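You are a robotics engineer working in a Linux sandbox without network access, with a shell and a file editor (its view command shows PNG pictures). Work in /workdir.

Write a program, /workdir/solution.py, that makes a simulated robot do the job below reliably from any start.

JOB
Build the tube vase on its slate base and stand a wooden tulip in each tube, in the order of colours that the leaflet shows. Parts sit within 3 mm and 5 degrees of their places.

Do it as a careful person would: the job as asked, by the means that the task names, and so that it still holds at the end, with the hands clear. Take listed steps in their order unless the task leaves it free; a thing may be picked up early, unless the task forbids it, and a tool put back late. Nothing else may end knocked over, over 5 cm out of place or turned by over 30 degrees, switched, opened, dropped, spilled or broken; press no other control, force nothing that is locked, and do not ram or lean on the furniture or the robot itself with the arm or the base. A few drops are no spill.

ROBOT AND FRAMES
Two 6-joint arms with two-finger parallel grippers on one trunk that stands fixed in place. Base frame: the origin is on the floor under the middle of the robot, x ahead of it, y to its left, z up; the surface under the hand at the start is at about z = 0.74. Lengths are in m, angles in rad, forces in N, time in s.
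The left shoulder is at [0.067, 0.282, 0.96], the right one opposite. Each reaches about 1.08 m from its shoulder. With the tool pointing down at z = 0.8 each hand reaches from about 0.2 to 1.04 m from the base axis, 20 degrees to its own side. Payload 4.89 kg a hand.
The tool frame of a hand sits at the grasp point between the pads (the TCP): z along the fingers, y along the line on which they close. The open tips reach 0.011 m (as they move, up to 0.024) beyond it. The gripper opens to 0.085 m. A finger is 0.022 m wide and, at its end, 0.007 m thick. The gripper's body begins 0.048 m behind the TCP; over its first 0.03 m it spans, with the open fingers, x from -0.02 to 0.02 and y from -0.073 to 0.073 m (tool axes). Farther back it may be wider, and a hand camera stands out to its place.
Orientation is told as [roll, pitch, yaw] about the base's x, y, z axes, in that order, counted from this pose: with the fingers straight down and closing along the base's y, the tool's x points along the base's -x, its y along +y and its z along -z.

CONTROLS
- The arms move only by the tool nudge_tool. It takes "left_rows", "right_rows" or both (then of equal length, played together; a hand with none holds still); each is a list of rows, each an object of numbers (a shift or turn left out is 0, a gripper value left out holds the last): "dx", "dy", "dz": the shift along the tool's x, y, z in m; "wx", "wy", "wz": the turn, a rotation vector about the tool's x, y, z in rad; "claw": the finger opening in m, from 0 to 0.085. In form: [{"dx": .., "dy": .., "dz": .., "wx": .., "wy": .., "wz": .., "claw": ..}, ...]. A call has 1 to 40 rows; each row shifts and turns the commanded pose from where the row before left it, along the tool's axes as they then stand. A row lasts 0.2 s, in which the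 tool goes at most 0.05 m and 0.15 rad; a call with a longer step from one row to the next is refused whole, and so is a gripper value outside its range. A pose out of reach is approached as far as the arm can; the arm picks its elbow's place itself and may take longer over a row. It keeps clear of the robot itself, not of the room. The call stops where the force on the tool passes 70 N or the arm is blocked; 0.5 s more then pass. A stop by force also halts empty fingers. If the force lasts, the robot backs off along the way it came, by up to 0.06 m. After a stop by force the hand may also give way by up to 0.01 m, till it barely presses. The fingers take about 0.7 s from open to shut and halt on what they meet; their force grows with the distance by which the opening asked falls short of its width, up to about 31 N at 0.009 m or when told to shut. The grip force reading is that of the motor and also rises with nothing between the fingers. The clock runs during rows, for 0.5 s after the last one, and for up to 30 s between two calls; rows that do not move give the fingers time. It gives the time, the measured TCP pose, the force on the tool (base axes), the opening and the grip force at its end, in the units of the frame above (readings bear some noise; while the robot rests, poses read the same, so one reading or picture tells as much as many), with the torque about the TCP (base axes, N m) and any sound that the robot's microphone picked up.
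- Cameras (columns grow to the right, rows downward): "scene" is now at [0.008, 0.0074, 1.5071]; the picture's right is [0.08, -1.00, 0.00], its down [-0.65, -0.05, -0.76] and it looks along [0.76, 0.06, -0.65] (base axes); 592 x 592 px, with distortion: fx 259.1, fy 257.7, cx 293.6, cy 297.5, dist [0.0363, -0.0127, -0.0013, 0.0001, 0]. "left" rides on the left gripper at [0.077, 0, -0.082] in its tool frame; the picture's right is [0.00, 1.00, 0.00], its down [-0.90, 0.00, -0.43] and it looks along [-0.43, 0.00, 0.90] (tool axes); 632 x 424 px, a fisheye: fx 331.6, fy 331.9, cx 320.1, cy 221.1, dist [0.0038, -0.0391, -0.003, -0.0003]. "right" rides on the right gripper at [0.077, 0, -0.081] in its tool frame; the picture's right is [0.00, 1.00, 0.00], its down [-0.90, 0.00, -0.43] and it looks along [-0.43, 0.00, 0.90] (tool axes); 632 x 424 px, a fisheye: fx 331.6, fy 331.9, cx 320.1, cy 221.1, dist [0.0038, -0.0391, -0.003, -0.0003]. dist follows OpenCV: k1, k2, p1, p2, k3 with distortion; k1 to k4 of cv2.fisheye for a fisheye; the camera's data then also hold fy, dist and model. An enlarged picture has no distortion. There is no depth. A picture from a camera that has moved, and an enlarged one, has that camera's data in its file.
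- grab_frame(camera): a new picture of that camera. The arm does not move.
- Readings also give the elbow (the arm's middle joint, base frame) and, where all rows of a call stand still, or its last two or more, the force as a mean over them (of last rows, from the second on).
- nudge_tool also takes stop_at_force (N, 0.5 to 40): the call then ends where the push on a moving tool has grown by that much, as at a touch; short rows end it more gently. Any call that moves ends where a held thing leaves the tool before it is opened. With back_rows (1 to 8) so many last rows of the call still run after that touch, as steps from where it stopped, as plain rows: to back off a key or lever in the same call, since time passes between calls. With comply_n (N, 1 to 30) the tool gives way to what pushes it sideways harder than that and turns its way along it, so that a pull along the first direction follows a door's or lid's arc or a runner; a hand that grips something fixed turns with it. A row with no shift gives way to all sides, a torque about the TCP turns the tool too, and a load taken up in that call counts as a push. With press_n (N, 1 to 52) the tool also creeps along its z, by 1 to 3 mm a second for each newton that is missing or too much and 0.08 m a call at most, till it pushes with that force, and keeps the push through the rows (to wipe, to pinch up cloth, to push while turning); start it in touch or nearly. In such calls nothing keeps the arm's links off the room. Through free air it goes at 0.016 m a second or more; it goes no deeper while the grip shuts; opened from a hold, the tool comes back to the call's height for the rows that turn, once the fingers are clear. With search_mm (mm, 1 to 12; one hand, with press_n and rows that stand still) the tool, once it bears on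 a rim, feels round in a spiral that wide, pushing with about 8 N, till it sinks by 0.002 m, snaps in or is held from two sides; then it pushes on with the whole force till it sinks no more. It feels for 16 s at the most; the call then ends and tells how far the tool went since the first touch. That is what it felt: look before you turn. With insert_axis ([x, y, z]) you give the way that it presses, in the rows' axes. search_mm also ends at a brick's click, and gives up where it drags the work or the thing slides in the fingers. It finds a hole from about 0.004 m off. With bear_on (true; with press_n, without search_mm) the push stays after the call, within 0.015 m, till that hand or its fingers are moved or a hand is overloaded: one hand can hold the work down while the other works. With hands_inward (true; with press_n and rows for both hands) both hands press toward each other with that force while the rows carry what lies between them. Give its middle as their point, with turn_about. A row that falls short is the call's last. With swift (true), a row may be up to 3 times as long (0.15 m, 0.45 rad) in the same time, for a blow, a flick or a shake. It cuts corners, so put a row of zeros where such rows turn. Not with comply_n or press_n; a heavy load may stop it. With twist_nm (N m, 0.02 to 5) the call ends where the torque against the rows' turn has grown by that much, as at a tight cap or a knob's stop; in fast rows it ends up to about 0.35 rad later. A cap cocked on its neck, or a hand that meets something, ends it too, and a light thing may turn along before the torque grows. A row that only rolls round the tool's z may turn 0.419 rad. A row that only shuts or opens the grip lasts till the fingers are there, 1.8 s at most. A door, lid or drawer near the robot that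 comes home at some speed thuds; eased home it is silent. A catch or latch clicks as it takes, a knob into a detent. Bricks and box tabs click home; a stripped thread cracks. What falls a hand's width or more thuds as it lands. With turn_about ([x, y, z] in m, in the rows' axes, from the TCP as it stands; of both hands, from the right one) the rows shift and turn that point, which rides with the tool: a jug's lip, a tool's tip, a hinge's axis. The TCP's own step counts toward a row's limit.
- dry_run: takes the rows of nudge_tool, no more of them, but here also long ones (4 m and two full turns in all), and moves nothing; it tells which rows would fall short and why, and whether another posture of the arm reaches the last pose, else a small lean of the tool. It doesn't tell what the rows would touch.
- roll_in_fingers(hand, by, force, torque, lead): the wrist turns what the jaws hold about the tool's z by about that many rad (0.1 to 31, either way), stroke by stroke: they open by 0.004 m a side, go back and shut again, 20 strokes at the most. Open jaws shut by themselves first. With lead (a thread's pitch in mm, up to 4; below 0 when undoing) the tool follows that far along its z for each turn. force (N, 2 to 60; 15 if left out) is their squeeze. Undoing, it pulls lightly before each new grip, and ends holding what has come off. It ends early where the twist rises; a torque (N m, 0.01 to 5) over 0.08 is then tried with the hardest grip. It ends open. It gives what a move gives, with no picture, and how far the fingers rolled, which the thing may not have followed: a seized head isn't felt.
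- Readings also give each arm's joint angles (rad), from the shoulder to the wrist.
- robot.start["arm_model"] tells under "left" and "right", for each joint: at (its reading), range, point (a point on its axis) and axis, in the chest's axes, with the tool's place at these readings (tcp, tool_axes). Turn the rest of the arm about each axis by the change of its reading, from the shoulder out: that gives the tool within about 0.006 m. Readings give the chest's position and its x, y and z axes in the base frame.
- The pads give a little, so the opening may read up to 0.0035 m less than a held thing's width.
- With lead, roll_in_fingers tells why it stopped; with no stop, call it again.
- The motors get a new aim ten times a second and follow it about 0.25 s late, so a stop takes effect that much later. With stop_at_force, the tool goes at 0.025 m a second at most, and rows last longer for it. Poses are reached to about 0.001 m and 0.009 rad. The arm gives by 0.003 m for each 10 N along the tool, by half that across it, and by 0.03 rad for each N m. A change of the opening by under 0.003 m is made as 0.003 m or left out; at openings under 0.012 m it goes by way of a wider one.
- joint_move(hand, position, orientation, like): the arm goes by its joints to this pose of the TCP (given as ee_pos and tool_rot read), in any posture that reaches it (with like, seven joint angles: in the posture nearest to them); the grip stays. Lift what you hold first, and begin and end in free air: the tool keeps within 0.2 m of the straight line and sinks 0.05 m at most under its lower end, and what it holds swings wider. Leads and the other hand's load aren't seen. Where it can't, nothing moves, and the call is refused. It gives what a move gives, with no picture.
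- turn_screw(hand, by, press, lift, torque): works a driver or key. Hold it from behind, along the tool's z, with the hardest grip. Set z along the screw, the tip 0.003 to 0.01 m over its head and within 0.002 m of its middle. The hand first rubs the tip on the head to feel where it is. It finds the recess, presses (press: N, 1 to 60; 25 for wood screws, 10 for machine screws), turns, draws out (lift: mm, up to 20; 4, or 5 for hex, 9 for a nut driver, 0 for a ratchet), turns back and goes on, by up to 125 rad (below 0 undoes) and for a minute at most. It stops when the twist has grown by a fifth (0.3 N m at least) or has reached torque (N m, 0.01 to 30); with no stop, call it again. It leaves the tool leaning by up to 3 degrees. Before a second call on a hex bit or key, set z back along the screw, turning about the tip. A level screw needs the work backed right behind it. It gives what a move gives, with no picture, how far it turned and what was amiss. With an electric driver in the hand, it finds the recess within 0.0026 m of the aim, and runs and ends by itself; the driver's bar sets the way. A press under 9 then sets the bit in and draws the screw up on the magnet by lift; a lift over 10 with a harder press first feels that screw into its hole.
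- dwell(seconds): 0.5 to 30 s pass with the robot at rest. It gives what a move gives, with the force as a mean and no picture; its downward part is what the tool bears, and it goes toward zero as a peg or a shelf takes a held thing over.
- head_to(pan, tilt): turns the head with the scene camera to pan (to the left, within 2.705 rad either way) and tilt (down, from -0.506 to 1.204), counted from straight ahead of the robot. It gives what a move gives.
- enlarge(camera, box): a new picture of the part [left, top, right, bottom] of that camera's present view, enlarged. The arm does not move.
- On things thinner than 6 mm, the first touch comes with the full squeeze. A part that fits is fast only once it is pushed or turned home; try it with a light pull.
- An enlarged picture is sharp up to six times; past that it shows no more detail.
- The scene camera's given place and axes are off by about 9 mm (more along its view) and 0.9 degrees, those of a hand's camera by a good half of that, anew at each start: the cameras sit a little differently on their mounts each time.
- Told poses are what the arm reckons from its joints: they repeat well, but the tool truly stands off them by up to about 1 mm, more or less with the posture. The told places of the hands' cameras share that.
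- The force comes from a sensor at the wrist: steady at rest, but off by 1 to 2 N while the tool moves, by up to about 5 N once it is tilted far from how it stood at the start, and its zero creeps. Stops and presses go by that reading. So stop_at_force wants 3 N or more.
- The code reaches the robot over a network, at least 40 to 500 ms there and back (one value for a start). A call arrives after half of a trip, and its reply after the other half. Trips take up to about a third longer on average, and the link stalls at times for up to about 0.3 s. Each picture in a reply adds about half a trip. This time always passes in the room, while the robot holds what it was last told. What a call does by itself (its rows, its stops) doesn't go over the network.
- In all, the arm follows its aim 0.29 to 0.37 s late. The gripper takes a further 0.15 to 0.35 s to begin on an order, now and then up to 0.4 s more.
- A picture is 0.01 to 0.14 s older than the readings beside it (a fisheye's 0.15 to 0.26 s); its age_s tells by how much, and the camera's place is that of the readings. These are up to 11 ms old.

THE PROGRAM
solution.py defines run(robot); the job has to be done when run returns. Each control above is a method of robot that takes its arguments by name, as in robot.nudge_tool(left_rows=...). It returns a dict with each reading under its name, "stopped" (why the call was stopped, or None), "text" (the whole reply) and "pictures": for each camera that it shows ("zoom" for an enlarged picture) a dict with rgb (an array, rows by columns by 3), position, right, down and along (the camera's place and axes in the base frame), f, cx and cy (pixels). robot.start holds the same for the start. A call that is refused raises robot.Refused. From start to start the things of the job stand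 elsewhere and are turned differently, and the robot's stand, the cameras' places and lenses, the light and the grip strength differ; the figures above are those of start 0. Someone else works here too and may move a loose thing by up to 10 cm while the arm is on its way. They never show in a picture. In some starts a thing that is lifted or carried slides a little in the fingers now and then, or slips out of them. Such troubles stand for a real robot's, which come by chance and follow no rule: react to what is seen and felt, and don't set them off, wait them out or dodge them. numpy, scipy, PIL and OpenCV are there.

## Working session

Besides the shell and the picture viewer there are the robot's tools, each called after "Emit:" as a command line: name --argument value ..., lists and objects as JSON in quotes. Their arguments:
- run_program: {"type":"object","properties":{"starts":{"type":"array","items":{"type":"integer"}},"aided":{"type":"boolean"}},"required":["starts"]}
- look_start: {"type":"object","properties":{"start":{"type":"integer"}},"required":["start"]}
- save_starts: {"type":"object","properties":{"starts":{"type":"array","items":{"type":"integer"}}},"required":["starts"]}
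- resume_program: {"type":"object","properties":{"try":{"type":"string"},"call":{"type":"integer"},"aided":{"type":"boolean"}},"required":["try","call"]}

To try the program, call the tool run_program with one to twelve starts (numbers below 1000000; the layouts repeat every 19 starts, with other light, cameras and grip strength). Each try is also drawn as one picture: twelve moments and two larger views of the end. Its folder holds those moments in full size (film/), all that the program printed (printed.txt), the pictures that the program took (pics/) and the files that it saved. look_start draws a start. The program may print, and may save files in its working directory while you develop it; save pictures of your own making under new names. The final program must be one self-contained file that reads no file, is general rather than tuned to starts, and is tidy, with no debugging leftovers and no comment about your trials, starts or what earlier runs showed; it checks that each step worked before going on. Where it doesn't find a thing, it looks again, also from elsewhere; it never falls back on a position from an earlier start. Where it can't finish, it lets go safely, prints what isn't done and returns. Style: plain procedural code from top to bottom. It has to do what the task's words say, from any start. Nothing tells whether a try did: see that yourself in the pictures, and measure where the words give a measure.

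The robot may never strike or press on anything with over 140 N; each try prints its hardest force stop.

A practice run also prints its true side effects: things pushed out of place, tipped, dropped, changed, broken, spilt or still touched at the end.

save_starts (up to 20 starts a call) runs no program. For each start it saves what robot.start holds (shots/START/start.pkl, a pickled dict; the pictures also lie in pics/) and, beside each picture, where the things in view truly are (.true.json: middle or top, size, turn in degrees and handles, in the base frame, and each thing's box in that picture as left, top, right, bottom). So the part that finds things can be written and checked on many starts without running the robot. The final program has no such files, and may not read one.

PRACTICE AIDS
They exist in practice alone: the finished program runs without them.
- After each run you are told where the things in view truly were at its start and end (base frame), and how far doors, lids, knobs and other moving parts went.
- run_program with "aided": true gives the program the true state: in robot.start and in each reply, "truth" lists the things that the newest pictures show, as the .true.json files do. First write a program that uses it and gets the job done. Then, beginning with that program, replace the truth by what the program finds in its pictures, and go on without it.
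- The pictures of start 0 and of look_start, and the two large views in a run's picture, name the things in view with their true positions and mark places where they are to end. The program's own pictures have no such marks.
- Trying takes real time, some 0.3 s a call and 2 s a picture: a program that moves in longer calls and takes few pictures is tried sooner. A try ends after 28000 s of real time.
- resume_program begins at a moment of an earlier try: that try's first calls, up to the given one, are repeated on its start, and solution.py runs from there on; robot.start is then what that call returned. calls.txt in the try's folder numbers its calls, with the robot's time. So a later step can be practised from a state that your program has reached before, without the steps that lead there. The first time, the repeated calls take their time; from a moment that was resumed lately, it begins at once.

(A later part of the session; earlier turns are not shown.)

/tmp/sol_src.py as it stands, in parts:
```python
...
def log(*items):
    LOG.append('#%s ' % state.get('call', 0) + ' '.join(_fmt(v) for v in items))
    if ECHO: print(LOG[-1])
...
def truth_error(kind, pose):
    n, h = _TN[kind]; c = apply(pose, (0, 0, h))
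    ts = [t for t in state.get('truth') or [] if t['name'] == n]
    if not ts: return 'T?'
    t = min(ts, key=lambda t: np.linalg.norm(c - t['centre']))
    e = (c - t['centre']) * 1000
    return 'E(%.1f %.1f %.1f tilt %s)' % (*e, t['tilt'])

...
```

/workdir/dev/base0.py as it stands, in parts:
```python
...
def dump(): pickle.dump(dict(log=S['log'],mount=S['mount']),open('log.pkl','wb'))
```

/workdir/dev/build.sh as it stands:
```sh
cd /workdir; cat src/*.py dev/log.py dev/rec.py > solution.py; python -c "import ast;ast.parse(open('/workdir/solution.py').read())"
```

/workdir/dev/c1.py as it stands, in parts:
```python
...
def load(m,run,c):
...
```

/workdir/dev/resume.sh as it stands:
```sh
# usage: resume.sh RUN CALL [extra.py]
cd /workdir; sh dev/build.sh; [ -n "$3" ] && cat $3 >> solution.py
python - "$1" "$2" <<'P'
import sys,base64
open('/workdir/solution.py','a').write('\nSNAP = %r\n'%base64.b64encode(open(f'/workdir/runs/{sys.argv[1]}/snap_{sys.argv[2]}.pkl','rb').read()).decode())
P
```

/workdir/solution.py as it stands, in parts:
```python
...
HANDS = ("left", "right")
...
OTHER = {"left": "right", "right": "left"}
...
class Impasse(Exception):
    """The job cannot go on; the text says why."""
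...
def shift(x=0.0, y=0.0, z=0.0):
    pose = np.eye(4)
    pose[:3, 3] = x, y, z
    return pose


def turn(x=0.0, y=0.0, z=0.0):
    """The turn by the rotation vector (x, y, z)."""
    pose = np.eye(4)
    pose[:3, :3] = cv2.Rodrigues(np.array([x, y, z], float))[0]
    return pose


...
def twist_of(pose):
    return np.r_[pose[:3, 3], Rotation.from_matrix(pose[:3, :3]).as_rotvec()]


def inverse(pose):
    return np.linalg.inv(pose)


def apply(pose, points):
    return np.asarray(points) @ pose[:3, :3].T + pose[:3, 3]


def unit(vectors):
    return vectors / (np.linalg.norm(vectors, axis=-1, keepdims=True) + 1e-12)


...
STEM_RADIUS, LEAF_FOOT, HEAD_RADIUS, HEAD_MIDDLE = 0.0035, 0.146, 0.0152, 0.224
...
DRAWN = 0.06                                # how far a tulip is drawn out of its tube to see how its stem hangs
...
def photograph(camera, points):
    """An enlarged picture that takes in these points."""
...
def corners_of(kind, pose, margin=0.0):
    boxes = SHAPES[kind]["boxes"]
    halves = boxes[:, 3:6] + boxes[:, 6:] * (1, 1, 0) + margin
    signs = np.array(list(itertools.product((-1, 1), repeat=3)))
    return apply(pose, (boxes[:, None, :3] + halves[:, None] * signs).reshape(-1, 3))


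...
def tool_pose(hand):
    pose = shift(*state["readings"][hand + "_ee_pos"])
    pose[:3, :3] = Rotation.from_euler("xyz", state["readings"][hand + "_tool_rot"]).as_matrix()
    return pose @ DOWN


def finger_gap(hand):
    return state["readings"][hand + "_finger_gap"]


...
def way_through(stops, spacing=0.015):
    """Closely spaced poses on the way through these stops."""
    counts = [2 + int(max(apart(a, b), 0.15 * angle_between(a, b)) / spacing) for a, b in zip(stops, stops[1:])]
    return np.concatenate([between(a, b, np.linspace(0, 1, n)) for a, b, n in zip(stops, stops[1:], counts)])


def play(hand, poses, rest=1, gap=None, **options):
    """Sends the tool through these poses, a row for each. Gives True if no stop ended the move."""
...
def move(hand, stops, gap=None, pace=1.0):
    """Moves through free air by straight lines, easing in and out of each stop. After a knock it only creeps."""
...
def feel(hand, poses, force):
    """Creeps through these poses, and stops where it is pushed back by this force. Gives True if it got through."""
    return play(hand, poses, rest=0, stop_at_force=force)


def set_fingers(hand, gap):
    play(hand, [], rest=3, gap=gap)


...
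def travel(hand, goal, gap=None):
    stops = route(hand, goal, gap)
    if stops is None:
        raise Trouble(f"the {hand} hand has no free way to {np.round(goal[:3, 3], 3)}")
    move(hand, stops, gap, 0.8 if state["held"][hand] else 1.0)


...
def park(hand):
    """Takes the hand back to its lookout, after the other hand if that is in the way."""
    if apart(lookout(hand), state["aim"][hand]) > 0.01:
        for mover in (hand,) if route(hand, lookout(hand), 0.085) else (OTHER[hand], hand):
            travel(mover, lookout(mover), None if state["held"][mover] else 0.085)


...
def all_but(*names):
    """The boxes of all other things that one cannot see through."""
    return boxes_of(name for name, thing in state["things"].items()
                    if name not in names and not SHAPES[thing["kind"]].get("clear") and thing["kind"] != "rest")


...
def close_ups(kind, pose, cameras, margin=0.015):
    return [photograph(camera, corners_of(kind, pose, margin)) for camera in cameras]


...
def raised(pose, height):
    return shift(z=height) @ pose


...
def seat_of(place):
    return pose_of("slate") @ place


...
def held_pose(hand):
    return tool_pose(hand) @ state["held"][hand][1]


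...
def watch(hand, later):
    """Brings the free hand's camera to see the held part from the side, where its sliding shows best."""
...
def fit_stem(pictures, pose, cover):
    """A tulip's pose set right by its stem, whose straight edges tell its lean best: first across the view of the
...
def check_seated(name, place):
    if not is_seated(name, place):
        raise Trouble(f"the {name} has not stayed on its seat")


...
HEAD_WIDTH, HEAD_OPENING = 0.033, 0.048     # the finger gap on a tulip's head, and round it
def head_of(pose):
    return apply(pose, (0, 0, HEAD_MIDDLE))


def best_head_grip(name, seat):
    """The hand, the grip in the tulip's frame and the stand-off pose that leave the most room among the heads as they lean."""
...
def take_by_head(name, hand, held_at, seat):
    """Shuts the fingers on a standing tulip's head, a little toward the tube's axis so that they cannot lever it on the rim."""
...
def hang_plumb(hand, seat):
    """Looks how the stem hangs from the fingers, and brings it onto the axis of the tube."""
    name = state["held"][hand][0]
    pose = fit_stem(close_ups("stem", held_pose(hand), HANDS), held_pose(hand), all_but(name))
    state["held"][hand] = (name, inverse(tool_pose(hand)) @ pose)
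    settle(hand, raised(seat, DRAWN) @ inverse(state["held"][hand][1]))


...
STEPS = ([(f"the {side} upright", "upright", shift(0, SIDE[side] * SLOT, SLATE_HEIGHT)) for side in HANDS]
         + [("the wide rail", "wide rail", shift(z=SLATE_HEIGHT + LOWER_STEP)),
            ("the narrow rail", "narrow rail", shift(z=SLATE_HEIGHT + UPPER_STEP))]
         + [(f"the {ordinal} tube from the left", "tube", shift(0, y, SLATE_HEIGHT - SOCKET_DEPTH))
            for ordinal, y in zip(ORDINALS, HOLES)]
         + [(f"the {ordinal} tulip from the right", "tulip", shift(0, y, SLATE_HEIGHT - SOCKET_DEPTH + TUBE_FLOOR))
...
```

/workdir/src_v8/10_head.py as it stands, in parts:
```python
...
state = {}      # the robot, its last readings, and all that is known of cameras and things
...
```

```bash
cd /workdir; cat > dev/fall.py <<'EOF'
import re,glob,sys,numpy as np,pickle
num=lambda s:[float(x) for x in re.findall(r'-?\d+\.?\d*(?:e-?\d+)?',s)]
rows=[]
for d in sorted(sum((glob.glob('/workdir/runs/%s*'%a) for a in sys.argv[1:]),[])):
    st=pickle.load(open(d+'/state.pkl','rb')); S=st['things']['slate']['pose']; sy=np.arctan2(S[1,0],S[0,0])
    for l in open(d+'/log.txt'):
        if ' head grip' in l: g=num(l.split('left' if 'left' in l else 'right')[1]); spin=g[3]
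        elif ' set [[' in l: s=num(l.split(' set ')[1])
        elif 'RESULT' in l:
            r=num(l.split('[[')[1]); rows.append((int(d[-3:]),spin-sy,s[0],s[1],s[3],s[4],s[5],r[0],r[1],r[-1]))
R=np.array(rows); np.set_printoptions(precision=1,suppress=True,linewidth=150)
fall=np.degrees(np.arctan2(R[:,8],R[:,7])); lean=np.degrees(np.arctan2(R[:,3],R[:,2]))
w=lambda a:(a+180)%360-180
for r,f,l in zip(R,fall,lean): print(int(r[0]),'spin %4.0f'%np.degrees(r[1]),'lean',r[2:4],'foot',r[4:7],'fall %5.0f'%f,'rel lean %5.0f'%w(f-l),'rel tool %5.0f'%w(f-np.degrees(r[1])),'STOOD' if r[9]==0 else '')
ok=R[:,9]>0
best=[]
for ox in np.arange(-20,20,.5):
  for oy in np.arange(-20,20,.5):
    best.append((np.cos(np.radians(fall[ok])-np.arctan2(R[ok,3]+oy,R[ok,2]+ox)).mean(),ox,oy))
print(max(best), 'no offset',np.cos(np.radians(fall[ok]-lean[ok])).mean())
EOF
python dev/fall.py 049
```

```text
159 spin  -29 lean [-2.9  0.6] foot [ 0.1 -0.8  0.2] fall    96 rel lean   -71 rel tool   125 
159 spin  -72 lean [ 1.7 -3.4] foot [0.8 0.  0.9] fall    69 rel lean   132 rel tool   140 
159 spin  -72 lean [2.2 2.8] foot [ 0.  -0.2  0.7] fall    75 rel lean    23 rel tool   147 
159 spin  -72 lean [-6.4 -0.6] foot [ 1.1 -0.7  0.7] fall    -4 rel lean   171 rel tool    67 
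159 spin  -86 lean [-4.3  1.4] foot [ 0.8 -0.3 -0.1] fall   -27 rel lean   172 rel tool    59 
159 spin  -86 lean [1.4 1.8] foot [ 0.   0.7 -0. ] fall   -47 rel lean   -99 rel tool    39 
159 spin  -57 lean [ 2.4 -4.4] foot [-0.5  0.7  0.4] fall   -15 rel lean    47 rel tool    42 
160 spin  -28 lean [0.6 1.1] foot [-0.1 -1.1  0.6] fall    68 rel lean     7 rel tool    97 
160 spin  -86 lean [0.7 7.2] foot [ 0.5 -1.   0.7] fall   -79 rel lean  -164 rel tool     7 
160 spin  -57 lean [-5.9 -1.1] foot [1.3 0.5 0.3] fall     7 rel lean   177 rel tool    64 
160 spin  -86 lean [-0.3  3.1] foot [ 0.7 -0.2  0.6] fall   137 rel lean    42 rel tool  -137 
160 spin  -86 lean [-4.6 -0.7] foot [1.1 0.  0.2] fall   167 rel lean   -22 rel tool  -107 STOOD
161 spin  -28 lean [ 0.3 -0.6] foot [-0.1  0.2  0.6] fall   -29 rel lean    34 rel tool    -1 
161 spin  -57 lean [-2.4  3. ] foot [0.4 0.1 0.5] fall   -47 rel lean  -176 rel tool    10 
161 spin  -57 lean [ 2.5 -1.6] foot [-0.7 -0.2  0.6] fall    34 rel lean    66 rel tool    91 
161 spin  -57 lean [-1.7 -0.3] foot [-0.6  0.6  0. ] fall   -17 rel lean   154 rel tool    40 
161 spin  -57 lean [1.4 2.4] foot [-0.4 -0.5 -0.2] fall   -44 rel lean  -105 rel tool    13 
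161 spin  -71 lean [ 0.2 -1.9] foot [-0.1  0.2  0.2] fall    88 rel lean   171 rel tool   159 
161 spin  -57 lean [ 2.5 -3.4] foot [0.2 0.7 0.1] fall   -91 rel lean   -36 rel tool   -34 
162 spin  -29 lean [ 0.3 -3.8] foot [-0.3  0.7  0.4] fall   -84 rel lean     1 rel tool   -56 
162 spin  -57 lean [-0.  -2.2] foot [0.6 0.3 0.3] fall   170 rel lean  -100 rel tool  -133 
162 spin  -86 lean [ 2.4 -3.7] foot [0.  0.2 0.3] fall   -32 rel lean    26 rel tool    54 
162 spin  -57 lean [ 5.5 -2.9] foot [-1.   0.3  0.1] fall   134 rel lean   161 rel tool  -169 
162 spin  -86 lean [-0.6  0.1] foot [-0.4  0.4  0.2] fall  -177 rel lean    17 rel tool   -92 
163 spin  -29 lean [-1.9 -1.3] foot [0.6 0.3 0.7] fall   -70 rel lean    75 rel tool   -41 
163 spin  -57 lean [0.8 1.2] foot [-0.4 -0.5  0.4] fall   -81 rel lean  -137 rel tool   -24 
163 spin  -57 lean [-1.9  0.8] foot [ 0.7 -0.7  0.5] fall  -109 rel lean    94 rel tool   -52 
163 spin  -72 lean [ 5.5 -3. ] foot [-1.   0.4  0.1] fall  -118 rel lean   -89 rel tool   -46 
163 spin  -72 lean [ 4.3 -1.1] foot [-1.1  0.2  0.6] fall   -11 rel lean     3 rel tool    60 
164 spin  -28 lean [ 2.2 -0.9] foot [-0.1 -0.1  0.5] fall   -17 rel lean     6 rel tool    12 
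164 spin  -71 lean [0.2 5.7] foot [-0.2 -0.9  0.1] fall   -76 rel lean  -164 rel tool    -5 
164 spin  -57 lean [ 3.6 -3.1] foot [-0.7  0.7  0.5] fall   -55 rel lean   -14 rel tool     2 
164 spin  -57 lean [-0.9  0.9] foot [ 0.4 -0.4  0.6] fall   174 rel lean    36 rel tool  -129 
164 spin  -86 lean [3.3 3.6] foot [-1.  -0.2  0.1] fall  -117 rel lean  -164 rel tool   -31 
165 spin  -28 lean [-0.6  4.3] foot [-0.3 -0.3  0.5] fall   -86 rel lean   177 rel tool   -57 
165 spin  -57 lean [-0.9 -2.2] foot [-0.6 -0.2  0.7] fall    87 rel lean  -161 rel tool   144 
165 spin  -86 lean [-3.7  1. ] foot [ 1.  -0.  -0.1] fall    62 rel lean  -102 rel tool   147 
165 spin  -71 lean [ 3.8 -4.1] foot [-0.1  1.2  0.9] fall   -67 rel lean   -20 rel tool     4 STOOD
165 spin  -71 lean [-7.4 -1. ] foot [2.1 0.4 0.5] fall    29 rel lean  -158 rel tool   100 
165 spin  -86 lean [3.3 1.1] foot [-0.9 -0.5  0.3] fall    60 rel lean    41 rel tool   145 
166 spin  -29 lean [-5.1 -0.2] foot [ 1.1 -0.1  0.9] fall   -97 rel lean    81 rel tool   -68 
166 spin  -29 lean [-1.1 -0.2] foot [0.7 0.2 0.4] fall    65 rel lean  -123 rel tool    94 
166 spin  -86 lean [3.6 3.4] foot [-0.1 -0.3  0.6] fall   134 rel lean    90 rel tool  -141 
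166 spin  -86 lean [-3.   3.3] foot [ 0.5 -0.2  0.1] fall  -121 rel lean   107 rel tool   -35 
166 spin  -71 lean [-0.1 -3.7] foot [-0.5  1.   0.4] fall  -122 rel lean   -31 rel tool   -51 
166 spin  -71 lean [ 3.7 -2.4] foot [-1.   0.2  0.1] fall   -72 rel lean   -39 rel tool    -0 
166 spin  -86 lean [-3.8  3.9] foot [ 0.3 -0.6  0. ] fall   -67 rel lean   159 rel tool    19 
166 spin  -57 lean [2.  2.9] foot [-0.1 -0.7  0.6] fall   -19 rel lean   -74 rel tool    38 
(np.float64(0.26764939355931744), np.float64(19.5), np.float64(-17.5)) no offset -0.02505926643462643
```

```bash
cd /workdir; for r in runs/04[1567]_start143; do echo $r; grep -n "^VAR\|VAR = \|VARS" $r/solution.py | head -5; grep "head g\| set \|ease\|peek\|RESULT\|height\|TROUBLE" $r/log.txt | cut -c1-190; done
```

```text
runs/041_start143
#43 head grip ((7.029e-06 left ([-0.3939 -0.578 0] -0.5979)))
#51 head gap 0.0327 25.5 [0 -0.3 0.3] [0.171 -0.3797 -0.5157]
#65 height 1.972
#70 set [0.4304 -0.6691 0.1498] [[1.254 0.7407 1000] [0.2235 -0.7583 2.114]] [0.1 -0.1 0] False
#75 RESULT [11.07 1.149 225.6]
#75 head grip ((7.029e-06 left ([-0.3939 -0.578 0] -0.5979)))
#83 head gap 0.0324 24.6 [0.3 -0.4 -0.2] [-0.4172 0.7518 0.1555]
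#96 height 2.647
#101 set [-0.2126 -0.3433 0.6546] [[0.8287 6.13 1000] [-0.3486 -1.748 3.34]] [0.3 -0.2 -0.2] False
#106 RESULT [8.034 6.918 225.5]
#148 head grip ((0.07986 left ([-0.6823 -0.155 0] -1.347)))
#156 head gap 0.0327 24.9 [-0.3 -1 0.6] [0.2671 -0.3341 0.5367]
#170 height 2.241
#175 set [0.4045 -0.1175 -0.0828] [[1.098 4.28 1000] [0.105 -1.096 2.196]] [-0.2 -1.1 0.1] False
#180 RESULT [6.082 -6.54 225.8]
#180 head grip ((0.1675 left ([-0.6996 0.0187 0] -1.597)))
#188 head gap 0.0327 24.9 [-0.5 -0.9 0] [0.3518 0.7935 -0.1104]
#202 height 1.935
#207 set [-0.8268 0.0985 0.5933] [[0.9792 -0.1276 1000] [-1.044 0.0507 2.524]] [-0.3 -1.5 -0.1] False
#212 RESULT [4.058 11.84 226]
runs/045_start143
#43 head grip ((6.121e-06 left ([-0.3941 -0.5779 0] -0.5983)))
#51 head gap 0.0321 24.8 [0.4 -0.4 0.2] [-0.8583 0.0969 -0.9961]
#70 set [[-0.3855 -0.2543 1000] [-0.4903 0.2596 0.6416]] [0.4 -0.3 1.3] False
#73 peek 0.0321 [[-0.3855 -0.2543 1000] [-0.4903 0.2596 0.5416]] [0.4 -0.5 2.4] [0.783 -0.084 0.886] 0 -82
#77 peek 0.0367 [[-0.3855 -0.2543 1000] [-0.4 0.3688 -0.5584]] [0.2 0.1 0.2] [0.788 -0.088 0.886] 3 -83
#81 peek 0.0448 [[-0.3855 -0.2543 1000] [-0.4 0.3688 -0.5584]] [0.2 -0.1 0.2] [0.788 -0.088 0.886] 3 -83
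#85 RESULT [7.099 -6.155 225.2]
#85 head grip ((6.121e-06 left ([-0.3941 -0.5779 0] -0.5983)))
#93 head gap 0.0327 25.2 [0.5 -0.2 -0.3] [0.0116 0.4129 -0.2402]
#118 set [[1.48 3.104 1000] [0.6709 -0.9799 0.3812]] [0.3 -0.4 -0.4] False
#121 peek 0.0327 [[1.48 3.104 1000] [0.5712 -0.9897 0.5812]] [0.4 -0.3 -0.4] [0.784 -0.085 0.887] 1 -83
#125 peek 0.0367 [[1.48 3.104 1000] [0.6708 -0.9799 0.4812]] [0.3 0 -0.2] [0.789 -0.087 0.886] 2 -84
#129 peek 0.0448 [[1.48 3.104 1000] [0.6708 -0.9799 0.5812]] [0.3 -0.3 -0.1] [0.789 -0.087 0.886] 2 -84
#133 RESULT [8.178 -2.99 226]
#175 head grip ((0.07578 left ([-0.6823 -0.155 0] -1.347)))
#183 head gap 0.0327 25.1 [-0.2 -0.8 0.3] [-0.301 0.3283 0.3619]
#208 set [[-3.06 0.2492 1000] [1.277 -0.2282 0.5758]] [0 -0.9 0.3] False
#211 peek 0.0327 [[-3.06 0.2492 1000] [1.277 -0.2282 0.6758]] [0.1 -0.9 0.3] [0.788 -0.037 0.886] 0 -96
#215 peek 0.0367 [[-3.06 0.2492 1000] [1.159 -0.0389 -0.1243]] [-0.5 -0.8 -0.1] [0.79 -0.042 0.886] 2 -95
#219 peek 0.0448 [[-3.06 0.2492 1000] [1.159 -0.0389 -0.0243]] [-0.3 -0.8 -0.1] [0.79 -0.042 0.886] 2 -95
#223 RESULT [3.203 -6.689 225.4]
#223 head grip ((0.1179 left ([-0.6996 0.0186 0] -1.597)))
#231 head gap 0.0327 24.5 [-0.2 -1 0.2] [0.4412 -0.004 0.0626]
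#256 set [[2.146 2.519 1000] [0.3454 -0.6582 0.0397]] [-0.8 -1.1 2.2] False
#259 peek 0.0327 [[2.146 2.519 1000] [0.3358 -0.5587 0.0397]] [-0.6 -0.9 2.8] [0.788 -0.036 0.886] 1 -95
#263 peek 0.0367 [[2.146 2.519 1000] [0.3074 -0.2602 -1.06]] [-0.5 -0.9 0.2] [0.788 -0.041 0.886] 2 -96
#267 peek 0.0448 [[2.146 2.519 1000] [0.3074 -0.2602 -1.06]] [-0.6 -0.8 0.1] [0.788 -0.041 0.886] 2 -96
#271 RESULT [2.888 -7.191 225]
runs/046_start143
2298:VAR = {}
2299:VARS = [dict(w=0.5, lean=0.7, steps=(-0.0062, -0.0031, 0.0, 0.0031)), dict(w=3, lean=0.0, steps=(-0.0062, -0.0031, 0.0, 0.0031)),
2306:    for v in VARS:
#43 head grip ((7.221e-06 left ([-0.3932 -0.5785 0] -0.5969)))
#51 head gap 0.0324 25 [0.8 -0.4 0.1] [0.6648 0.2196 -0.3993]
#70 set [[-1.613 -3.927 1000] [0.3328 0.309 0.4276]] [0.3 0 1.8] False
#71 ease -0.0062 0.0324 24.4 [0.1 0 2.5] [[-3.372 -2.977 1000] [0.7344 0.1865 0.4428]]
#72 ease -0.0031 0.0324 7.3 [0.2 0 3.2] [[-5.132 -2.026 1000] [0.7379 0.0252 0.3586]]
#73 ease 0 0.0327 0 [0 0.1 -0.3] [[-3.73 -3.656 1000] [0.4164 0.4167 -0.5565]]
#74 ease 0.0031 0.0356 0.1 [-0.2 0.4 -0.2] [[-3.73 -3.656 1000] [0.4164 0.4167 -0.5565]]
#77 peek 0.0448 [[-3.73 -3.656 1000] [0.4164 0.4167 -0.5565]] [0.1 0.3 -0.3] [0.788 -0.088 0.886] 3 -95
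#81 RESULT [9.008 -6.157 225]
#81 head grip ((0.7662 right ([0.0591 -0.1375 0] 0.4031)))
#89 head gap 0.0324 25 [0.7 0.3 0.5] [0.4054 -0.4762 0.9478]
#108 set [[-5.878 -4.123 1000] [1.367 1.141 0.0186]] [1.1 0.6 2.2] False
#113 set [[-6.567 3.378 1000] [1.746 -1.824 0.0101]] [1 0.7 1.5] False
#118 set [[1.688 -3.371 1000] [-0.0306 1.001 0.0094]] [0.8 1 0.6] False
#119 ease -0.0062 0.0324 24.7 [0.9 0.9 0.8] [[1.688 -3.371 1000] [-0.1302 0.9911 0.0093]]
#120 ease -0.0031 0.0324 9.5 [0.9 0.9 0.6] [[1.688 -3.371 1000] [-0.0306 1.001 -0.0906]]
#121 ease 0 0.0324 1 [0.7 0.7 0.9] [[1.688 -3.371 1000] [-0.0306 1.001 -0.0906]]
#122 ease 0.0031 0.0356 0.1 [1 1 0.6] [[1.688 -3.371 1000] [-0.0306 1.001 0.0094]]
#125 peek 0.0456 [[1.688 -3.371 1000] [-0.0306 1.001 0.0094]] [0.7 0.9 0.5] [0.78 -0.086 0.886] 2 -95
#129 RESULT [-7.031 -5.261 224.8]
#129 head grip ((0.7501 right ([0.0591 -0.1375 0] 0.4031)))
#137 head gap 0.0324 24.4 [1.2 1.1 1.4] [0.2088 -0.1474 0.407]
#153 set [[0.1228 -1.108 1000] [-0.2268 -0.1868 0.0617]] [1.1 0.9 2.3] False
#156 peek 0.0448 [[0.1228 -1.108 1000] [-0.1365 -0.0778 -0.8383]] [1 0.9 0.5] [0.782 -0.089 0.886] 2 -95
#160 RESULT [-3.286 -7.34 225.9]
#160 head grip ((7.221e-06 left ([-0.3932 -0.5785 0] -0.5969)))
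#168 head gap 0.0324 25.1 [0.5 -0.1 -0.9] [0.3071 0.0769 -0.1971]
#187 set [[-1.796 1.342 1000] [0.4133 -0.1529 0.0285]] [0.2 -0.2 2.1] False
#188 ease -0.0072 0.0324 25 [0.1 -0.3 2.4] [[-1.796 1.342 1000] [0.4036 -0.0534 0.0284]]
#189 ease -0.0041 0.0324 11.1 [0.2 0.2 2.5] [[4.068 1.78 1000] [-1.043 -0.0486 -0.0183]]
#190 ease -0.001 0.0324 1.1 [0.3 -0.6 -0.3] [[5.838 0.9254 1000] [-1.508 0.2287 -0.5366]]
#191 ease 0.0021 0.0351 0.1 [0.2 -0.5 0] [[5.838 0.9254 1000] [-1.498 0.1291 -0.6366]]
#194 peek 0.0451 [[5.838 0.9254 1000] [-1.508 0.2287 -0.5366]] [0.4 -0.6 -0.1] [0.789 -0.087 0.886] 3 -96
#198 RESULT [10.02 -5.26 224.6]
#198 head grip ((0.7934 right ([0.0591 -0.1375 0] 0.4031)))
#206 head gap 0.0324 24.6 [1.5 0.7 0.5] [-0.7586 0.1565 0.1925]
#225 set [[3.013 -0.7988 1000] [-0.7602 0.1857 -0.062]] [1.2 1.1 0.7] False
#226 ease -0.0072 0.0324 24.8 [1.1 1 0.3] [[3.013 -0.7988 1000] [-0.7602 0.1857 -0.062]]
#227 ease -0.0041 0.0324 10.6 [1.3 1 0.3] [[3.013 -0.7988 1000] [-0.7602 0.1857 -0.162]]
#228 ease -0.001 0.0324 1.8 [0.9 1.1 0.3] [[3.013 -0.7988 1000] [-0.7602 0.1857 -0.062]]
#229 ease 0.0021 0.0351 0.1 [1.2 1.2 0.5] [[3.013 -0.7988 1000] [-0.7602 0.1857 -0.162]]
#232 peek 0.0451 [[3.013 -0.7988 1000] [-0.7602 0.1857 -0.062]] [1.1 1.1 0.5] [0.789 -0.082 0.886] 3 -96
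#236 RESULT [8.444 5.277 226]
#236 head grip ((7.221e-06 left ([-0.3932 -0.5785 0] -0.5969)))
#244 head gap 0.0324 25.3 [-0.5 0 0.2] [-0.8317 0.3749 1.017]
#263 set [[3.741 -1.74 1000] [-0.4781 1.098 0.1732]] [0.3 -0.1 0.7] False
#264 ease -0.0057 0.0324 15.6 [-0.1 0 2.3] [[3.025 -3.022 1000] [-0.5101 1.496 0.1739]]
#265 ease -0.0026 0.0324 5.6 [0.1 -0.3 2.6] [[1.637 -1.405 1000] [-0.496 1.178 0.0983]]
#266 ease 0.0005 0.0332 0.1 [-0.3 -0.4 -0.5] [[1.637 -1.405 1000] [-0.4958 1.178 -0.3017]]
#267 ease 0.0036 0.0359 0.1 [-0.1 -0.4 -0.3] [[1.637 -1.405 1000] [-0.5055 1.277 -0.3017]]
#270 peek 0.0451 [[1.637 -1.405 1000] [-0.3962 1.187 -0.5017]] [-0.1 -0.1 -0.6] [0.789 -0.087 0.886] 2 -95
#274 RESULT [8.945 -4.489 225.4]
runs/047_start143
```

```bash
cd /workdir; ls runs/050_start176/film; ls start0 start0/pics; cat runs/050_start172/printed.txt
```

```text
00_0s.png
01_51s.png
02_102s.png
03_153s.png
04_223s.png
05_311s.png
06_433s.png
07_598s.png
08_826s.png
09_971s.png
10_1136s.png
11_1302s.png
start0:
pics

start0/pics:
000_left.json
000_left.png
000_right.json
000_right.png
000_scene.json
000_scene.png
Trouble: the wide rail is no longer where it was.
Trouble: the tulip 5 does not lie in the fingers as it should.
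The vase is built and the tulips stand in the leaflet's order.
```

View /workdir/runs/050_start167/film.png

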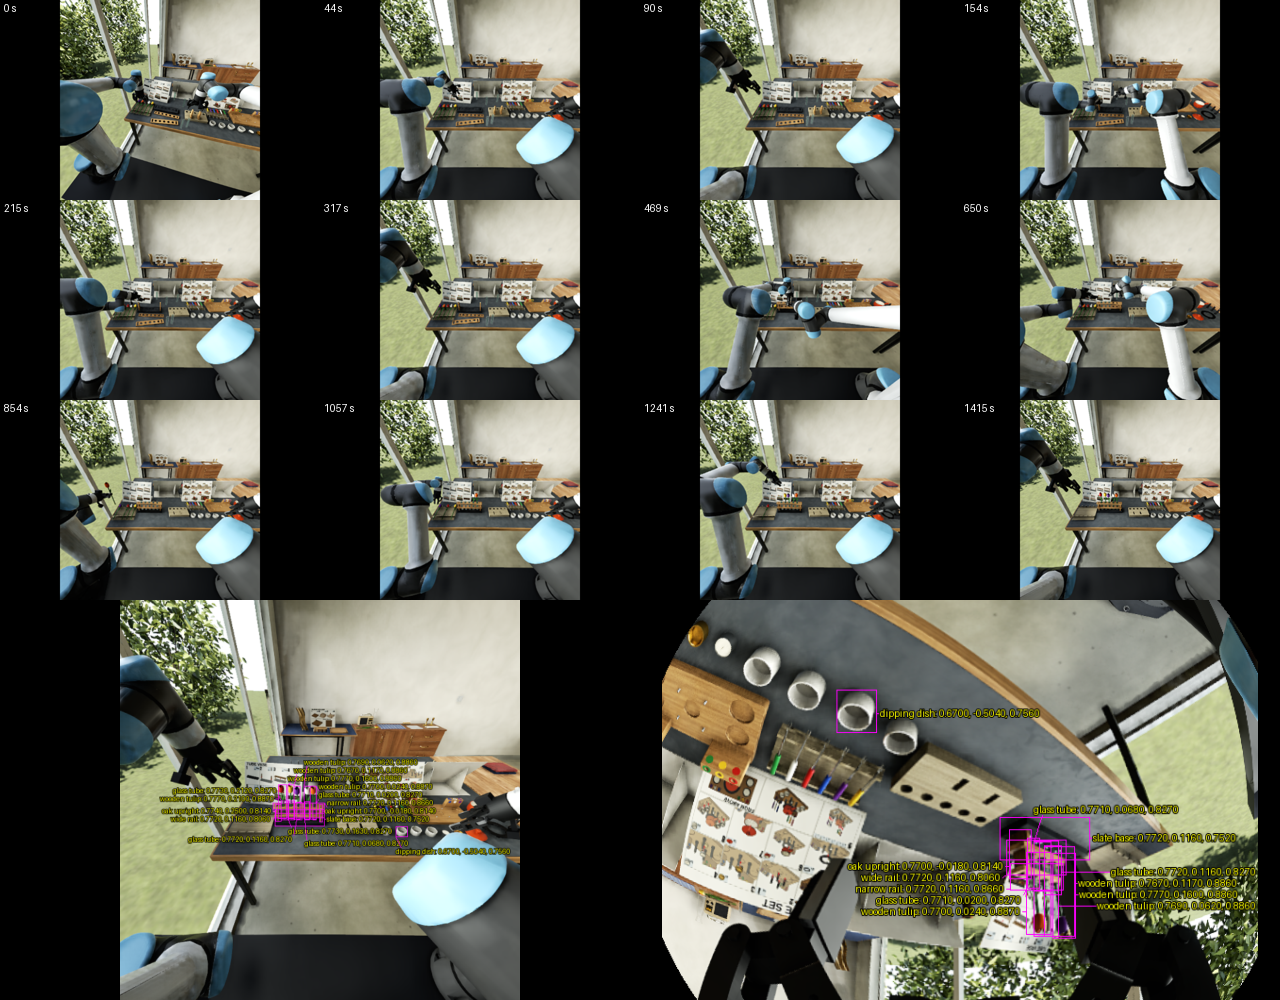

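```bash
cd /workdir; cat > dev/exp_scan.py <<'EOF'


TRIALS = [(-10, 0, 'gentle'), (-20, 0, 'gentle'), (-5, 0, 'gentle'), (-15, 0, 'gentle'), (0, 0, 'gentle'), (-8, 0, 'light'), (-4, 0, 'light'), (0, 0, 'light'), (-12, 0, 'light'), (4, 0, 'light')]

def peek(hand, seat, forward, label):
    photograph(OTHER[hand], corners_of("tulip", seat, 0.01))
    near = lambda n, z: min([t for t in state['truth'] if t['name'] == n], key=lambda t: np.linalg.norm(apply(seat, (0, 0, z)) - t['centre']))
    t, u = near('wooden tulip', 0.1245), near('glass tube', 0.066)
    off = np.subtract(t['centre'], u['centre']) * (1, 1, 0)
    log('PEEK', label, 'fwd %.1f side %.1f' % (1000 * off @ forward, 1000 * off @ np.cross((0, 0, 1), forward)), 'tilt', t['tilt'], 'yaw', t['yaw'], 'z', t['centre'][2])
    return off

def centre_tulips():
    if not state["off centre"]: return
    name = list(state["off centre"])[0]
    place = state["places"][name]; seat = seat_of(place)
    hand, held_at, stand_off = best_head_grip(name, seat)
    park(OTHER[hand]); travel(hand, stand_off, HEAD_OPENING); check_seated(name, place)
    forward = unit((seat @ held_at)[:3, 2] * (1, 1, 0)); side = np.cross((0, 0, 1), forward)
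    for k, (f, s, mode) in enumerate(TRIALS):
        take_by_head(name, hand, held_at, seat)
        width = finger_gap(hand)
        if mode == 'light':
            set_fingers(hand, width - 0.0018); log('light', finger_gap(hand), state["readings"][hand + "_grip_force"])
        want = shift(*seat[:3, 3]) @ turn(*np.cross((0, 0, 1), (f * forward + s * side) / 1000)) @ shift(*-seat[:3, 3]) @ seat
        move(hand, [raised(state["aim"][hand], 0.015), raised(want, DRAWN) @ inverse(state["held"][hand][1])], pace=0.3)
        if k == 0: watch(hand, [seat @ held_at, stand_off])
        for _ in range(2): hang_plumb(hand, want)
        last = want @ inverse(state["held"][hand][1])
        def lean(): return np.array([held_pose(hand)[:3, 2] @ forward, held_pose(hand)[:3, 2] @ side]) * 1000
        for attempt in range(4):
            if attempt:
                state["aim"][hand] = tool_pose(hand)
                play(hand, [raised(last, 0.004)])
            feel(hand, way_through([state["aim"][hand], last], 0.003), 4)
            if np.hypot(*(lean() - (f, s))) < 3: break
        log('set', lean(), (inverse(seat) @ held_pose(hand))[:3, 3] * 1000, state["readings"][hand + "_wrist_force"])
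        if mode == 'gentle':
            for more in (-0.0031, 0.0):
                set_fingers(hand, width + more); log('ease', finger_gap(hand), state["readings"][hand + "_grip_force"], lean(), state["readings"][hand + "_wrist_force"])
            peek(hand, seat, forward, 'held')
        set_fingers(hand, HEAD_OPENING)
        log('open', lean(), (inverse(seat) @ held_pose(hand))[:3, 3] * 1000, state["readings"][hand + "_wrist_force"])
        state["held"][hand] = None
        off = peek(hand, seat, forward, 'RESULT %s %s %s' % (f, s, mode))
        state["last seen"][name] = shift(*seat[:3, 3]) @ turn(*np.cross((0, 0, 1), off / 0.1245)) @ shift(*-seat[:3, 3]) @ seat
    raise Impasse("experiment over")
EOF
sh dev/resume.sh 040_start143 421 dev/exp_scan.py; python -c "import ast;ast.parse(open('/workdir/solution.py').read())"; grep -n "calls\b" runs/048_start143/calls.txt | head -3; head -3 runs/048_start143/calls.txt; sed -n 420,424p runs/040_start143/calls.txt | cut -c1-150
```

```text
1 2.8 s nudge_tool
2 6.6 s nudge_tool
3 7.9 s head_to
420 707.6 s enlarge
421 707.9 s enlarge
422 713.4 s nudge_tool
423 717.2 s nudge_tool
424 717.4 s enlarge
```

Emit:
resume_program --try "040_start143" --call 421 --aided true

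```text
start 143: the program ran to its end; ended at 1173 s after 319 calls; force stops 0; side effects: none; picture: runs/051_start143/film.png
truly, at the start (base frame, m): slate base middle [0.793, 0.011, 0.752], turned -96.0 degrees; oak upright middle [0.733, -0.255, 0.822], turned -90.0 degrees; oak upright middle [0.733, -0.335, 0.822], turned -90.0 degrees; wide rail middle [0.601, -0.044, 0.746], turned -86.0 degrees; narrow rail middle [0.692, 0.007, 0.746], turned -91.0 degrees; glass tube middle [0.908, -0.362, 0.809], turned 52.0 degrees; wooden tulip middle [0.747, 0.322, 0.77], turned -88.0 degrees; glass tube middle [0.892, -0.064, 0.809], turned 2.0 degrees; wooden tulip middle [0.75, 0.222, 0.77], turned -88.0 degrees; glass tube middle [0.885, -0.277, 0.809], turned -21.0 degrees; wooden tulip middle [0.743, 0.422, 0.77], turned -88.0 degrees; glass tube middle [0.922, -0.153, 0.809], turned 84.0 degrees; wooden tulip middle [0.749, 0.272, 0.77], turned -88.0 degrees; glass tube middle [0.561, -0.258, 0.809], turned -95.0 degrees; wooden tulip middle [0.745, 0.372, 0.77], turned -88.0 degrees; tulip rest middle [0.744, 0.323, 0.756], turned -88.0 degrees
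truly, at the end (base frame, m): slate base middle [0.793, 0.011, 0.752], turned -96.0 degrees; oak upright middle [0.78, -0.122, 0.814], turned -96.0 degrees; oak upright middle [0.807, 0.145, 0.814], turned -96.0 degrees; wide rail middle [0.794, 0.012, 0.806], turned -96.0 degrees; narrow rail middle [0.794, 0.012, 0.866], turned -96.0 degrees; glass tube middle [0.799, 0.06, 0.827], turned 107.0 degrees; wooden tulip middle [0.747, 0.322, 0.77], turned -88.0 degrees; glass tube middle [0.784, -0.084, 0.827], turned 42.0 degrees; wooden tulip middle [0.75, 0.222, 0.77], turned -88.0 degrees; glass tube middle [0.794, 0.011, 0.827], turned 20.0 degrees; wooden tulip middle [0.743, 0.422, 0.77], turned -88.0 degrees; glass tube middle [0.803, 0.108, 0.827], turned 138.0 degrees; wooden tulip middle [0.749, 0.272, 0.77], turned -88.0 degrees; glass tube middle [0.789, -0.036, 0.827], turned -116.0 degrees; wooden tulip middle [0.783, -0.086, 0.886], turned -88.0 degrees; tube block middle [0.765, -0.315, 0.756], turned -90.0 degrees
Stopped: experiment over.
Not done: the second tulip from the right, the third tulip from the right, the fourth tulip from the right, the fifth tulip from the right, the foot of tulip 5 in the middle of its tube.
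```

```bash
cd /workdir; grep "head g\|hang\| set \|ease\|PEEK\|light\|open\|TROUBLE\|Error" runs/051_start143/log.txt | cut -c1-190
```

```text
#43 head grip ((7.251e-06 left ([-0.3938 -0.5781 0] -0.5978)))
#54 head gap 0.0321 25.1 [-0.1 -0.5 0.3] [0.1745 0.5897 0.4051]
#58 hang [0.7951 0.2707 0.0006 2.688 -1.814 -0.0003] [[2.5 4.24 1000] [0.9625 -0.2062 60.59]] E(-0.0 1.9 0.5 tilt 1)
#64 hang [-0.1953 0.0474 0.0015 0.697 -0.4187 -0.0021] [[2.159 3.596 1000] [0.1391 -1.439 59.49]] E(-0.0 2.7 0.4 tilt 1)
#75 set [-12.35 -2.486] [1.622 -0.033 0.3255] [0.2 -0.4 1.4]
#76 ease 0.0324 9.2 [-14.35 -2.468] [0.3 -0.3 0.1]
#77 ease 0.0327 0 [-14.35 -2.468] [0.3 -0.1 -0.1]
#78 PEEK held fwd -3.9 side -1.4 tilt 3 yaw -83 z 0.886
#79 open [-14.35 -2.468] [1.927 -0.2764 0.2455] [0.2 -0.2 0]
#80 PEEK RESULT -10 0 gentle fwd -3.9 side -1.4 tilt 3 yaw -83 z 0.886
#83 head gap 0.0324 24.7 [0 -0.3 0.3] [-0.0354 -0.1815 -0.0494]
#86 hang [-0.1743 0.4508 0.0015 -4.445 -7.698 0.0035] [[-14.19 1.971 999.9] [3.699 -1.365 60.72]] E(-0.0 2.5 0.6 tilt 2)
#92 hang [0.2547 0.1799 0.0027 0.3811 -0.5914 -0.0037] [[-2.602 0.8813 1000] [2.124 -0.7435 59.83]] E(-0.1 3.0 -0.3 tilt 2)
#103 set [-21.21 2.718] [0.2783 -0.9136 0.5467] [-0.2 0.2 2]
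#104 ease 0.0324 8.5 [-18.22 3.446] [0.3 0 2.4]
#105 ease 0.0327 0.7 [-16.21 3.462] [0.2 -0.2 -0.2]
#106 PEEK held fwd -1.1 side -2.0 tilt 0 yaw -83 z 0.886
#107 open [-16.21 3.462] [-0.6541 -0.1882 -0.6019] [0.2 0 0]
#108 PEEK RESULT -20 0 gentle fwd 4.5 side -3.0 tilt 2 yaw -84 z 0.886
#114 head gap 0.0324 24.8 [0.3 -0.2 -0.2] [-0.2515 -0.06 0.7594]
#117 hang [1.602 -0.7978 0.003 -5.293 8.671 -0.0235] [[8.19 5.377 1000] [0.4645 -1.796 60.47]] E(-0.2 2.0 -0.6 tilt 1)
#123 hang [0.2395 -0.0996 0.0015 -0.49 0.7318 -0.0006] [[0.1607 4.561 1000] [1.231 -1.637 59.95]] E(-0.4 2.0 -0.1 tilt 1)
#132 set [-5.567 -2.575] [1.172 0.7612 -0.0571] [0.6 0 1.3]
#133 ease 0.0324 8.9 [-6.567 -2.571] [0.4 -0.1 2.3]
#134 ease 0.0327 0 [-6.569 -4.094] [0.3 -0.2 -0.4]
#135 PEEK held fwd 5.6 side -1.1 tilt 3 yaw -85 z 0.886
#136 open [-6.569 -4.094] [1.444 0.0583 -1.042] [0.5 -0.2 -0.4]
#137 PEEK RESULT -5 0 gentle fwd 5.6 side -1.1 tilt 3 yaw -85 z 0.886
#143 head gap 0.0324 24.7 [0.2 0 -0.4] [0.4065 0.7203 -0.1044]
#146 hang [1.314 -0.2912 0.0029 4.287 11.28 -0.0094] [[10.93 -6.004 999.9] [-0.6274 1.804 59.69]] E(-0.3 2.2 -0.4 tilt 0)
#152 hang [0.0016 0.2013 0.0006 0.3864 -2.256 -0.0029] [[1.334 1.031 1000] [0.0746 -0.5952 60.2]] E(0.1 2.8 -0.9 tilt 1)
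#163 set [-13.85 3.934] [-1.109 -0.8329 -0.0047] [0 -0.1 1.3]
#164 ease 0.0324 8.7 [-13.85 3.934] [0.4 0.1 -0.1]
#165 ease 0.0324 0.6 [-13.85 3.934] [0 -0.1 -0.8]
#166 PEEK held fwd -4.1 side -2.8 tilt 1 yaw -85 z 0.886
#167 open [-13.85 3.934] [-1.208 -0.8427 -0.1048] [0 0 -0.3]
#168 PEEK RESULT -15 0 gentle fwd -1.1 side 1.7 tilt 2 yaw -84 z 0.886
#174 head gap 0.0324 24.4 [0.3 -0.5 -0.3] [-0.8104 0.1981 0.1842]
#177 hang [2.03 -0.5229 -0.0008 -20.58 -35.11 0.0114] [[-27.73 12.18 999.5] [7.46 -2.656 60.03]] E(-1.9 4.2 -0.1 tilt 4)
#183 hang [2.828 -1.486 0.008 -4.877 -11.6 -0.0119] [[-16.6 4.459 999.9] [6.214 -2.748 60.63]] E(-0.9 3.1 0.5 tilt 3)
#190 set [2.805 -0.04] [-0.8165 0.4235 0.5579] [0.3 0.2 1.9]
#191 ease 0.0321 8.8 [0.8051 -0.046] [0.3 0.2 2.3]
#192 ease 0.0324 0 [0.8051 -0.046] [0.3 0 -0.2]
#193 PEEK held fwd 5.0 side -0.2 tilt 4 yaw -84 z 0.886
#194 open [0.8051 -0.046] [-0.7334 0.47 -0.6179] [0.2 0 -0.4]
#195 PEEK RESULT 0 0 gentle fwd 5.0 side -0.2 tilt 4 yaw -84 z 0.886
#201 head gap 0.0327 24.5 [0.1 -0.6 -0.2] [-0.1933 -0.1006 0.327]
#202 light 0.0327 9.4
#205 hang [4.136 -1.759 -0.0198 14.88 32.75 -0.0571] [[37.06 -12.21 999.2] [-3.889 1.095 61.05]] E(-0.3 2.0 3.9 tilt 2)
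#209 hang [-0.1275 -0.1913 0.0008 -1.028 -0.0733 0.0011] [[-0.4855 1.549 1000] [0.3217 -0.3814 59.88]] E(0.2 2.3 3.8 tilt 1)
#211 set [-8.687 1.282] [0.2577 -0.4264 2.577] [0.3 -0.5 -0.5]
#212 open [-8.687 1.282] [0.2674 -0.5259 2.777] [0.2 -0.5 -0.2]
#213 PEEK RESULT -8 0 light fwd -3.9 side -1.4 tilt 2 yaw -86 z 0.887
#219 head gap 0.0324 24.6 [0.1 -0.5 -0.2] [-0.1354 0.2185 0.0506]
#220 light 0.0324 8.9
#223 hang [0.1607 0.1679 -0.0015 -6.557 7.923 -0.0159] [[1.501 8.207 1000] [-0.6157 -2.419 60.37]] E(0.0 1.8 -0.7 tilt 1)
#229 hang [0.2174 0.2346 0.001 0.2154 0.5557 0.0023] [[-5.273 -1.005 1000] [1.879 0.2748 59.18]] E(-0.2 2.2 0.1 tilt 1)
#236 set [-2.631 0.5255] [-0.3679 0.0621 -0.056] [-0.2 -0.2 1.3]
#237 open [-2.631 0.5255] [-0.3576 -0.0375 -1.056] [0.1 -0.4 -0.1]
#238 PEEK RESULT -4 0 light fwd -3.9 side -1.4 tilt 2 yaw -86 z 0.887
#244 head gap 0.0324 24.6 [0.2 -0.1 0.3] [-0.0354 0.1185 -0.6494]
#245 light 0.0324 9.5
#248 hang [1.256 -0.3949 -0.0064 -7.428 11.97 -0.0375] [[8.888 2.852 1000] [-1.74 -0.7058 59.72]] E(-0.5 2.4 -0.4 tilt 1)
#254 hang [0.1042 -0.2093 0.002 -0.5766 0.4712 0.0048] [[0.6492 2.14 1000] [0.2525 -0.443 60.26]] E(0.5 2.5 0.2 tilt 0)
#265 set [-4.98 0.8895] [0.5996 -0.3267 0.1003] [-0.3 -0.4 2.3]
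#266 open [-4.98 0.8895] [0.6001 -0.3268 -0.8997] [-0.4 -0.4 -0.4]
#267 PEEK RESULT 0 0 light fwd -4.4 side -0.6 tilt 3 yaw -87 z 0.886
#273 head gap 0.0324 24.5 [0 -0.2 0.1] [-0.1361 -0.0999 -0.6151]
#274 light 0.0324 9.6
#277 hang [0.0448 -0.2132 0.0018 -1.292 -7.522 -0.0037] [[-9.758 2.386 999.9] [2.58 -1.293 59.52]] E(-0.4 1.8 -0.6 tilt 2)
#283 hang [0.4425 0.5737 0.0026 -0.5391 0.1612 0.0056] [[-0.1807 -4.836 1000] [0.5449 1.524 59.95]] E(-0.0 2.8 -0.2 tilt 1)
#294 set [-10.35 -4.189] [1.114 0.1531 0.2544] [-0.2 0.1 -0.4]
#295 open [-10.35 -4.189] [0.9054 0.233 -0.8457] [0 -0.2 -0.1]
#296 PEEK RESULT -12 0 light fwd -4.2 side 0.8 tilt 2 yaw -87 z 0.887
#302 head gap 0.0324 24.6 [-0.1 -0.1 -0.3] [-0.5544 -0.5188 0.5687]
#303 light 0.0324 2.6
#306 hang [0.0252 0.2073 -0.0001 3.771 -12.78 -0.0521] [[-10.95 -1.431 999.9] [1.729 0.6716 59.83]] E(0.2 2.7 -0.3 tilt 1)
#312 hang [0.0318 0.1566 -0 -1.121 0.5717 0] [[-0.2278 -0.5217 1000] [-0.137 -0.0691 60.57]] E(-0.4 2.2 -0.5 tilt 0)
#317 set [4.522 1.09] [-0.0638 0.2557 0.7712] [-0.4 -0.4 -0.2]
#318 open [4.524 1.085] [-0.1654 0.242 0.7711] [-0.2 -0.4 -0.3]
#319 PEEK RESULT 4 0 light fwd 0.3 side -2.2 tilt 0 yaw -88 z 0.886
```

```bash
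cd /workdir; cat > dev/exp_many.py <<'EOF'


STEPS[4:9] = STEPS[8:9]

def peek(hand, seat):
    photograph(OTHER[hand], corners_of("tulip", seat, 0.01))
    near = lambda n, z: min([t for t in state['truth'] if t['name'] == n], key=lambda t: np.linalg.norm(apply(seat, (0, 0, z)) - t['centre']))
    t, u = near('wooden tulip', 0.1245), near('glass tube', 0.066)
    return np.subtract(t['centre'], u['centre']) * (1, 1, 0), t

def centre_tulips():
    if not state["off centre"]: return
    import pickle
    name = list(state["off centre"])[0]
    place = state["places"][name]; seat = seat_of(place)
    hand, held_at, stand_off = best_head_grip(name, seat)
    park(OTHER[hand]); travel(hand, stand_off, HEAD_OPENING); check_seated(name, place)
    rng, data = np.random.default_rng(int(seat[0, 3] * 1e6)), []
    take_by_head(name, hand, held_at, seat)
    width = finger_gap(hand) + 0.0003
    def look():
        pose = fit_stem(close_ups("stem", held_pose(hand), HANDS), held_pose(hand), all_but(name))
        change = twist_of(inverse(held_pose(hand)) @ pose)
        state["held"][hand] = (name, inverse(tool_pose(hand)) @ pose)
        log('hang', change * 1000, pose[:3, 2] * 1000, truth_error("tulip", pose))
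        return change
    try:
        for k in range(30):
            short, hover = ((0.0022, 0.0013)[k % 2], (0.0008, 0.0018, 0.0002)[k % 3])
            if k:
                beside = off * HEAD_MIDDLE / 0.1245
                pose = shift(*seat[:3, 3]) @ turn(*np.cross((0, 0, 1), off / 0.1245)) @ shift(*-seat[:3, 3]) @ seat
                move(hand, [shift(*-0.25 * beside) @ pose @ held_at], pace=0.3)
            play(hand, [], rest=4, gap=width - short)
            grip_force, gap, zero = state["readings"][hand + "_grip_force"], finger_gap(hand), np.array(state["readings"][hand + "_wrist_force"])
            if k:
                head = apply(inverse(tool_pose(hand)), head_of(seat) + beside) * (1, 0, 1)
                state["held"][hand] = (name, shift(*head - head_of(inverse(held_at))) @ inverse(held_at))
            aim = rng.normal(0, 0.002, 2)
            want = shift(*seat[:3, 3]) @ turn(*np.cross((0, 0, 1), (*aim, 0))) @ shift(*-seat[:3, 3]) @ seat
            move(hand, [raised(state["aim"][hand], 0.015), raised(want, DRAWN) @ inverse(state["held"][hand][1])], pace=0.3)
            if k == 0: watch(hand, [seat @ held_at, stand_off])
            look()
            state["aim"][hand] = tool_pose(hand)
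            move(hand, [raised(want, DRAWN) @ inverse(state["held"][hand][1])], pace=0.6)
            change = look()
            zero = np.array(state["readings"][hand + "_wrist_force"])
            state["aim"][hand] = tool_pose(hand)
            last = raised(want, hover) @ inverse(state["held"][hand][1])
            through = feel(hand, way_through([state["aim"][hand], last], 0.003), 4)
            before, force = held_pose(hand), np.array(state["readings"][hand + "_wrist_force"]) - zero
            set_fingers(hand, HEAD_OPENING)
            after = held_pose(hand)
            state["held"][hand] = None
            off, t = peek(hand, seat)
            log('RESULT', k, short, hover, grip_force, gap, before[:2, 2] * 1000, (before - seat)[:3, 3] * 1000, (after - before)[2, 3] * 1000, force, through, off * 1000, t['tilt'], t['yaw'])
            data.append(dict(k=k, short=short, hover=hover, grip=grip_force, gap=gap, before=before, after=after, seat=seat, force=force, through=through, off=off, truth=t, change=change, tool=tool_pose(hand), watcher=tool_pose(OTHER[hand]), hand=hand))
            pickle.dump(data, open('trials.pkl', 'wb'))
    except Trouble as trouble:
        log('TROUBLE', str(trouble))
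    raise Impasse("experiment over")
EOF
sh dev/build.sh; cat dev/exp_many.py >> solution.py; python -c "
import ast;ast.parse(open('/workdir/solution.py').read())
import solution as s; print([x[0] for x in s.STEPS]); print(s.STEPS[4][2][:3,3], s.STEPS[5][2][:3,3])"
```

```text
['the left upright', 'the right upright', 'the wide rail', 'the narrow rail', 'the fifth tube from the left', 'the first tulip from the right', 'the second tulip from the right', 'the third tulip from the right', 'the fourth tulip from the right', 'the fifth tulip from the right']
[ 0.    -0.096  0.018] [ 0.    -0.096  0.021]
```

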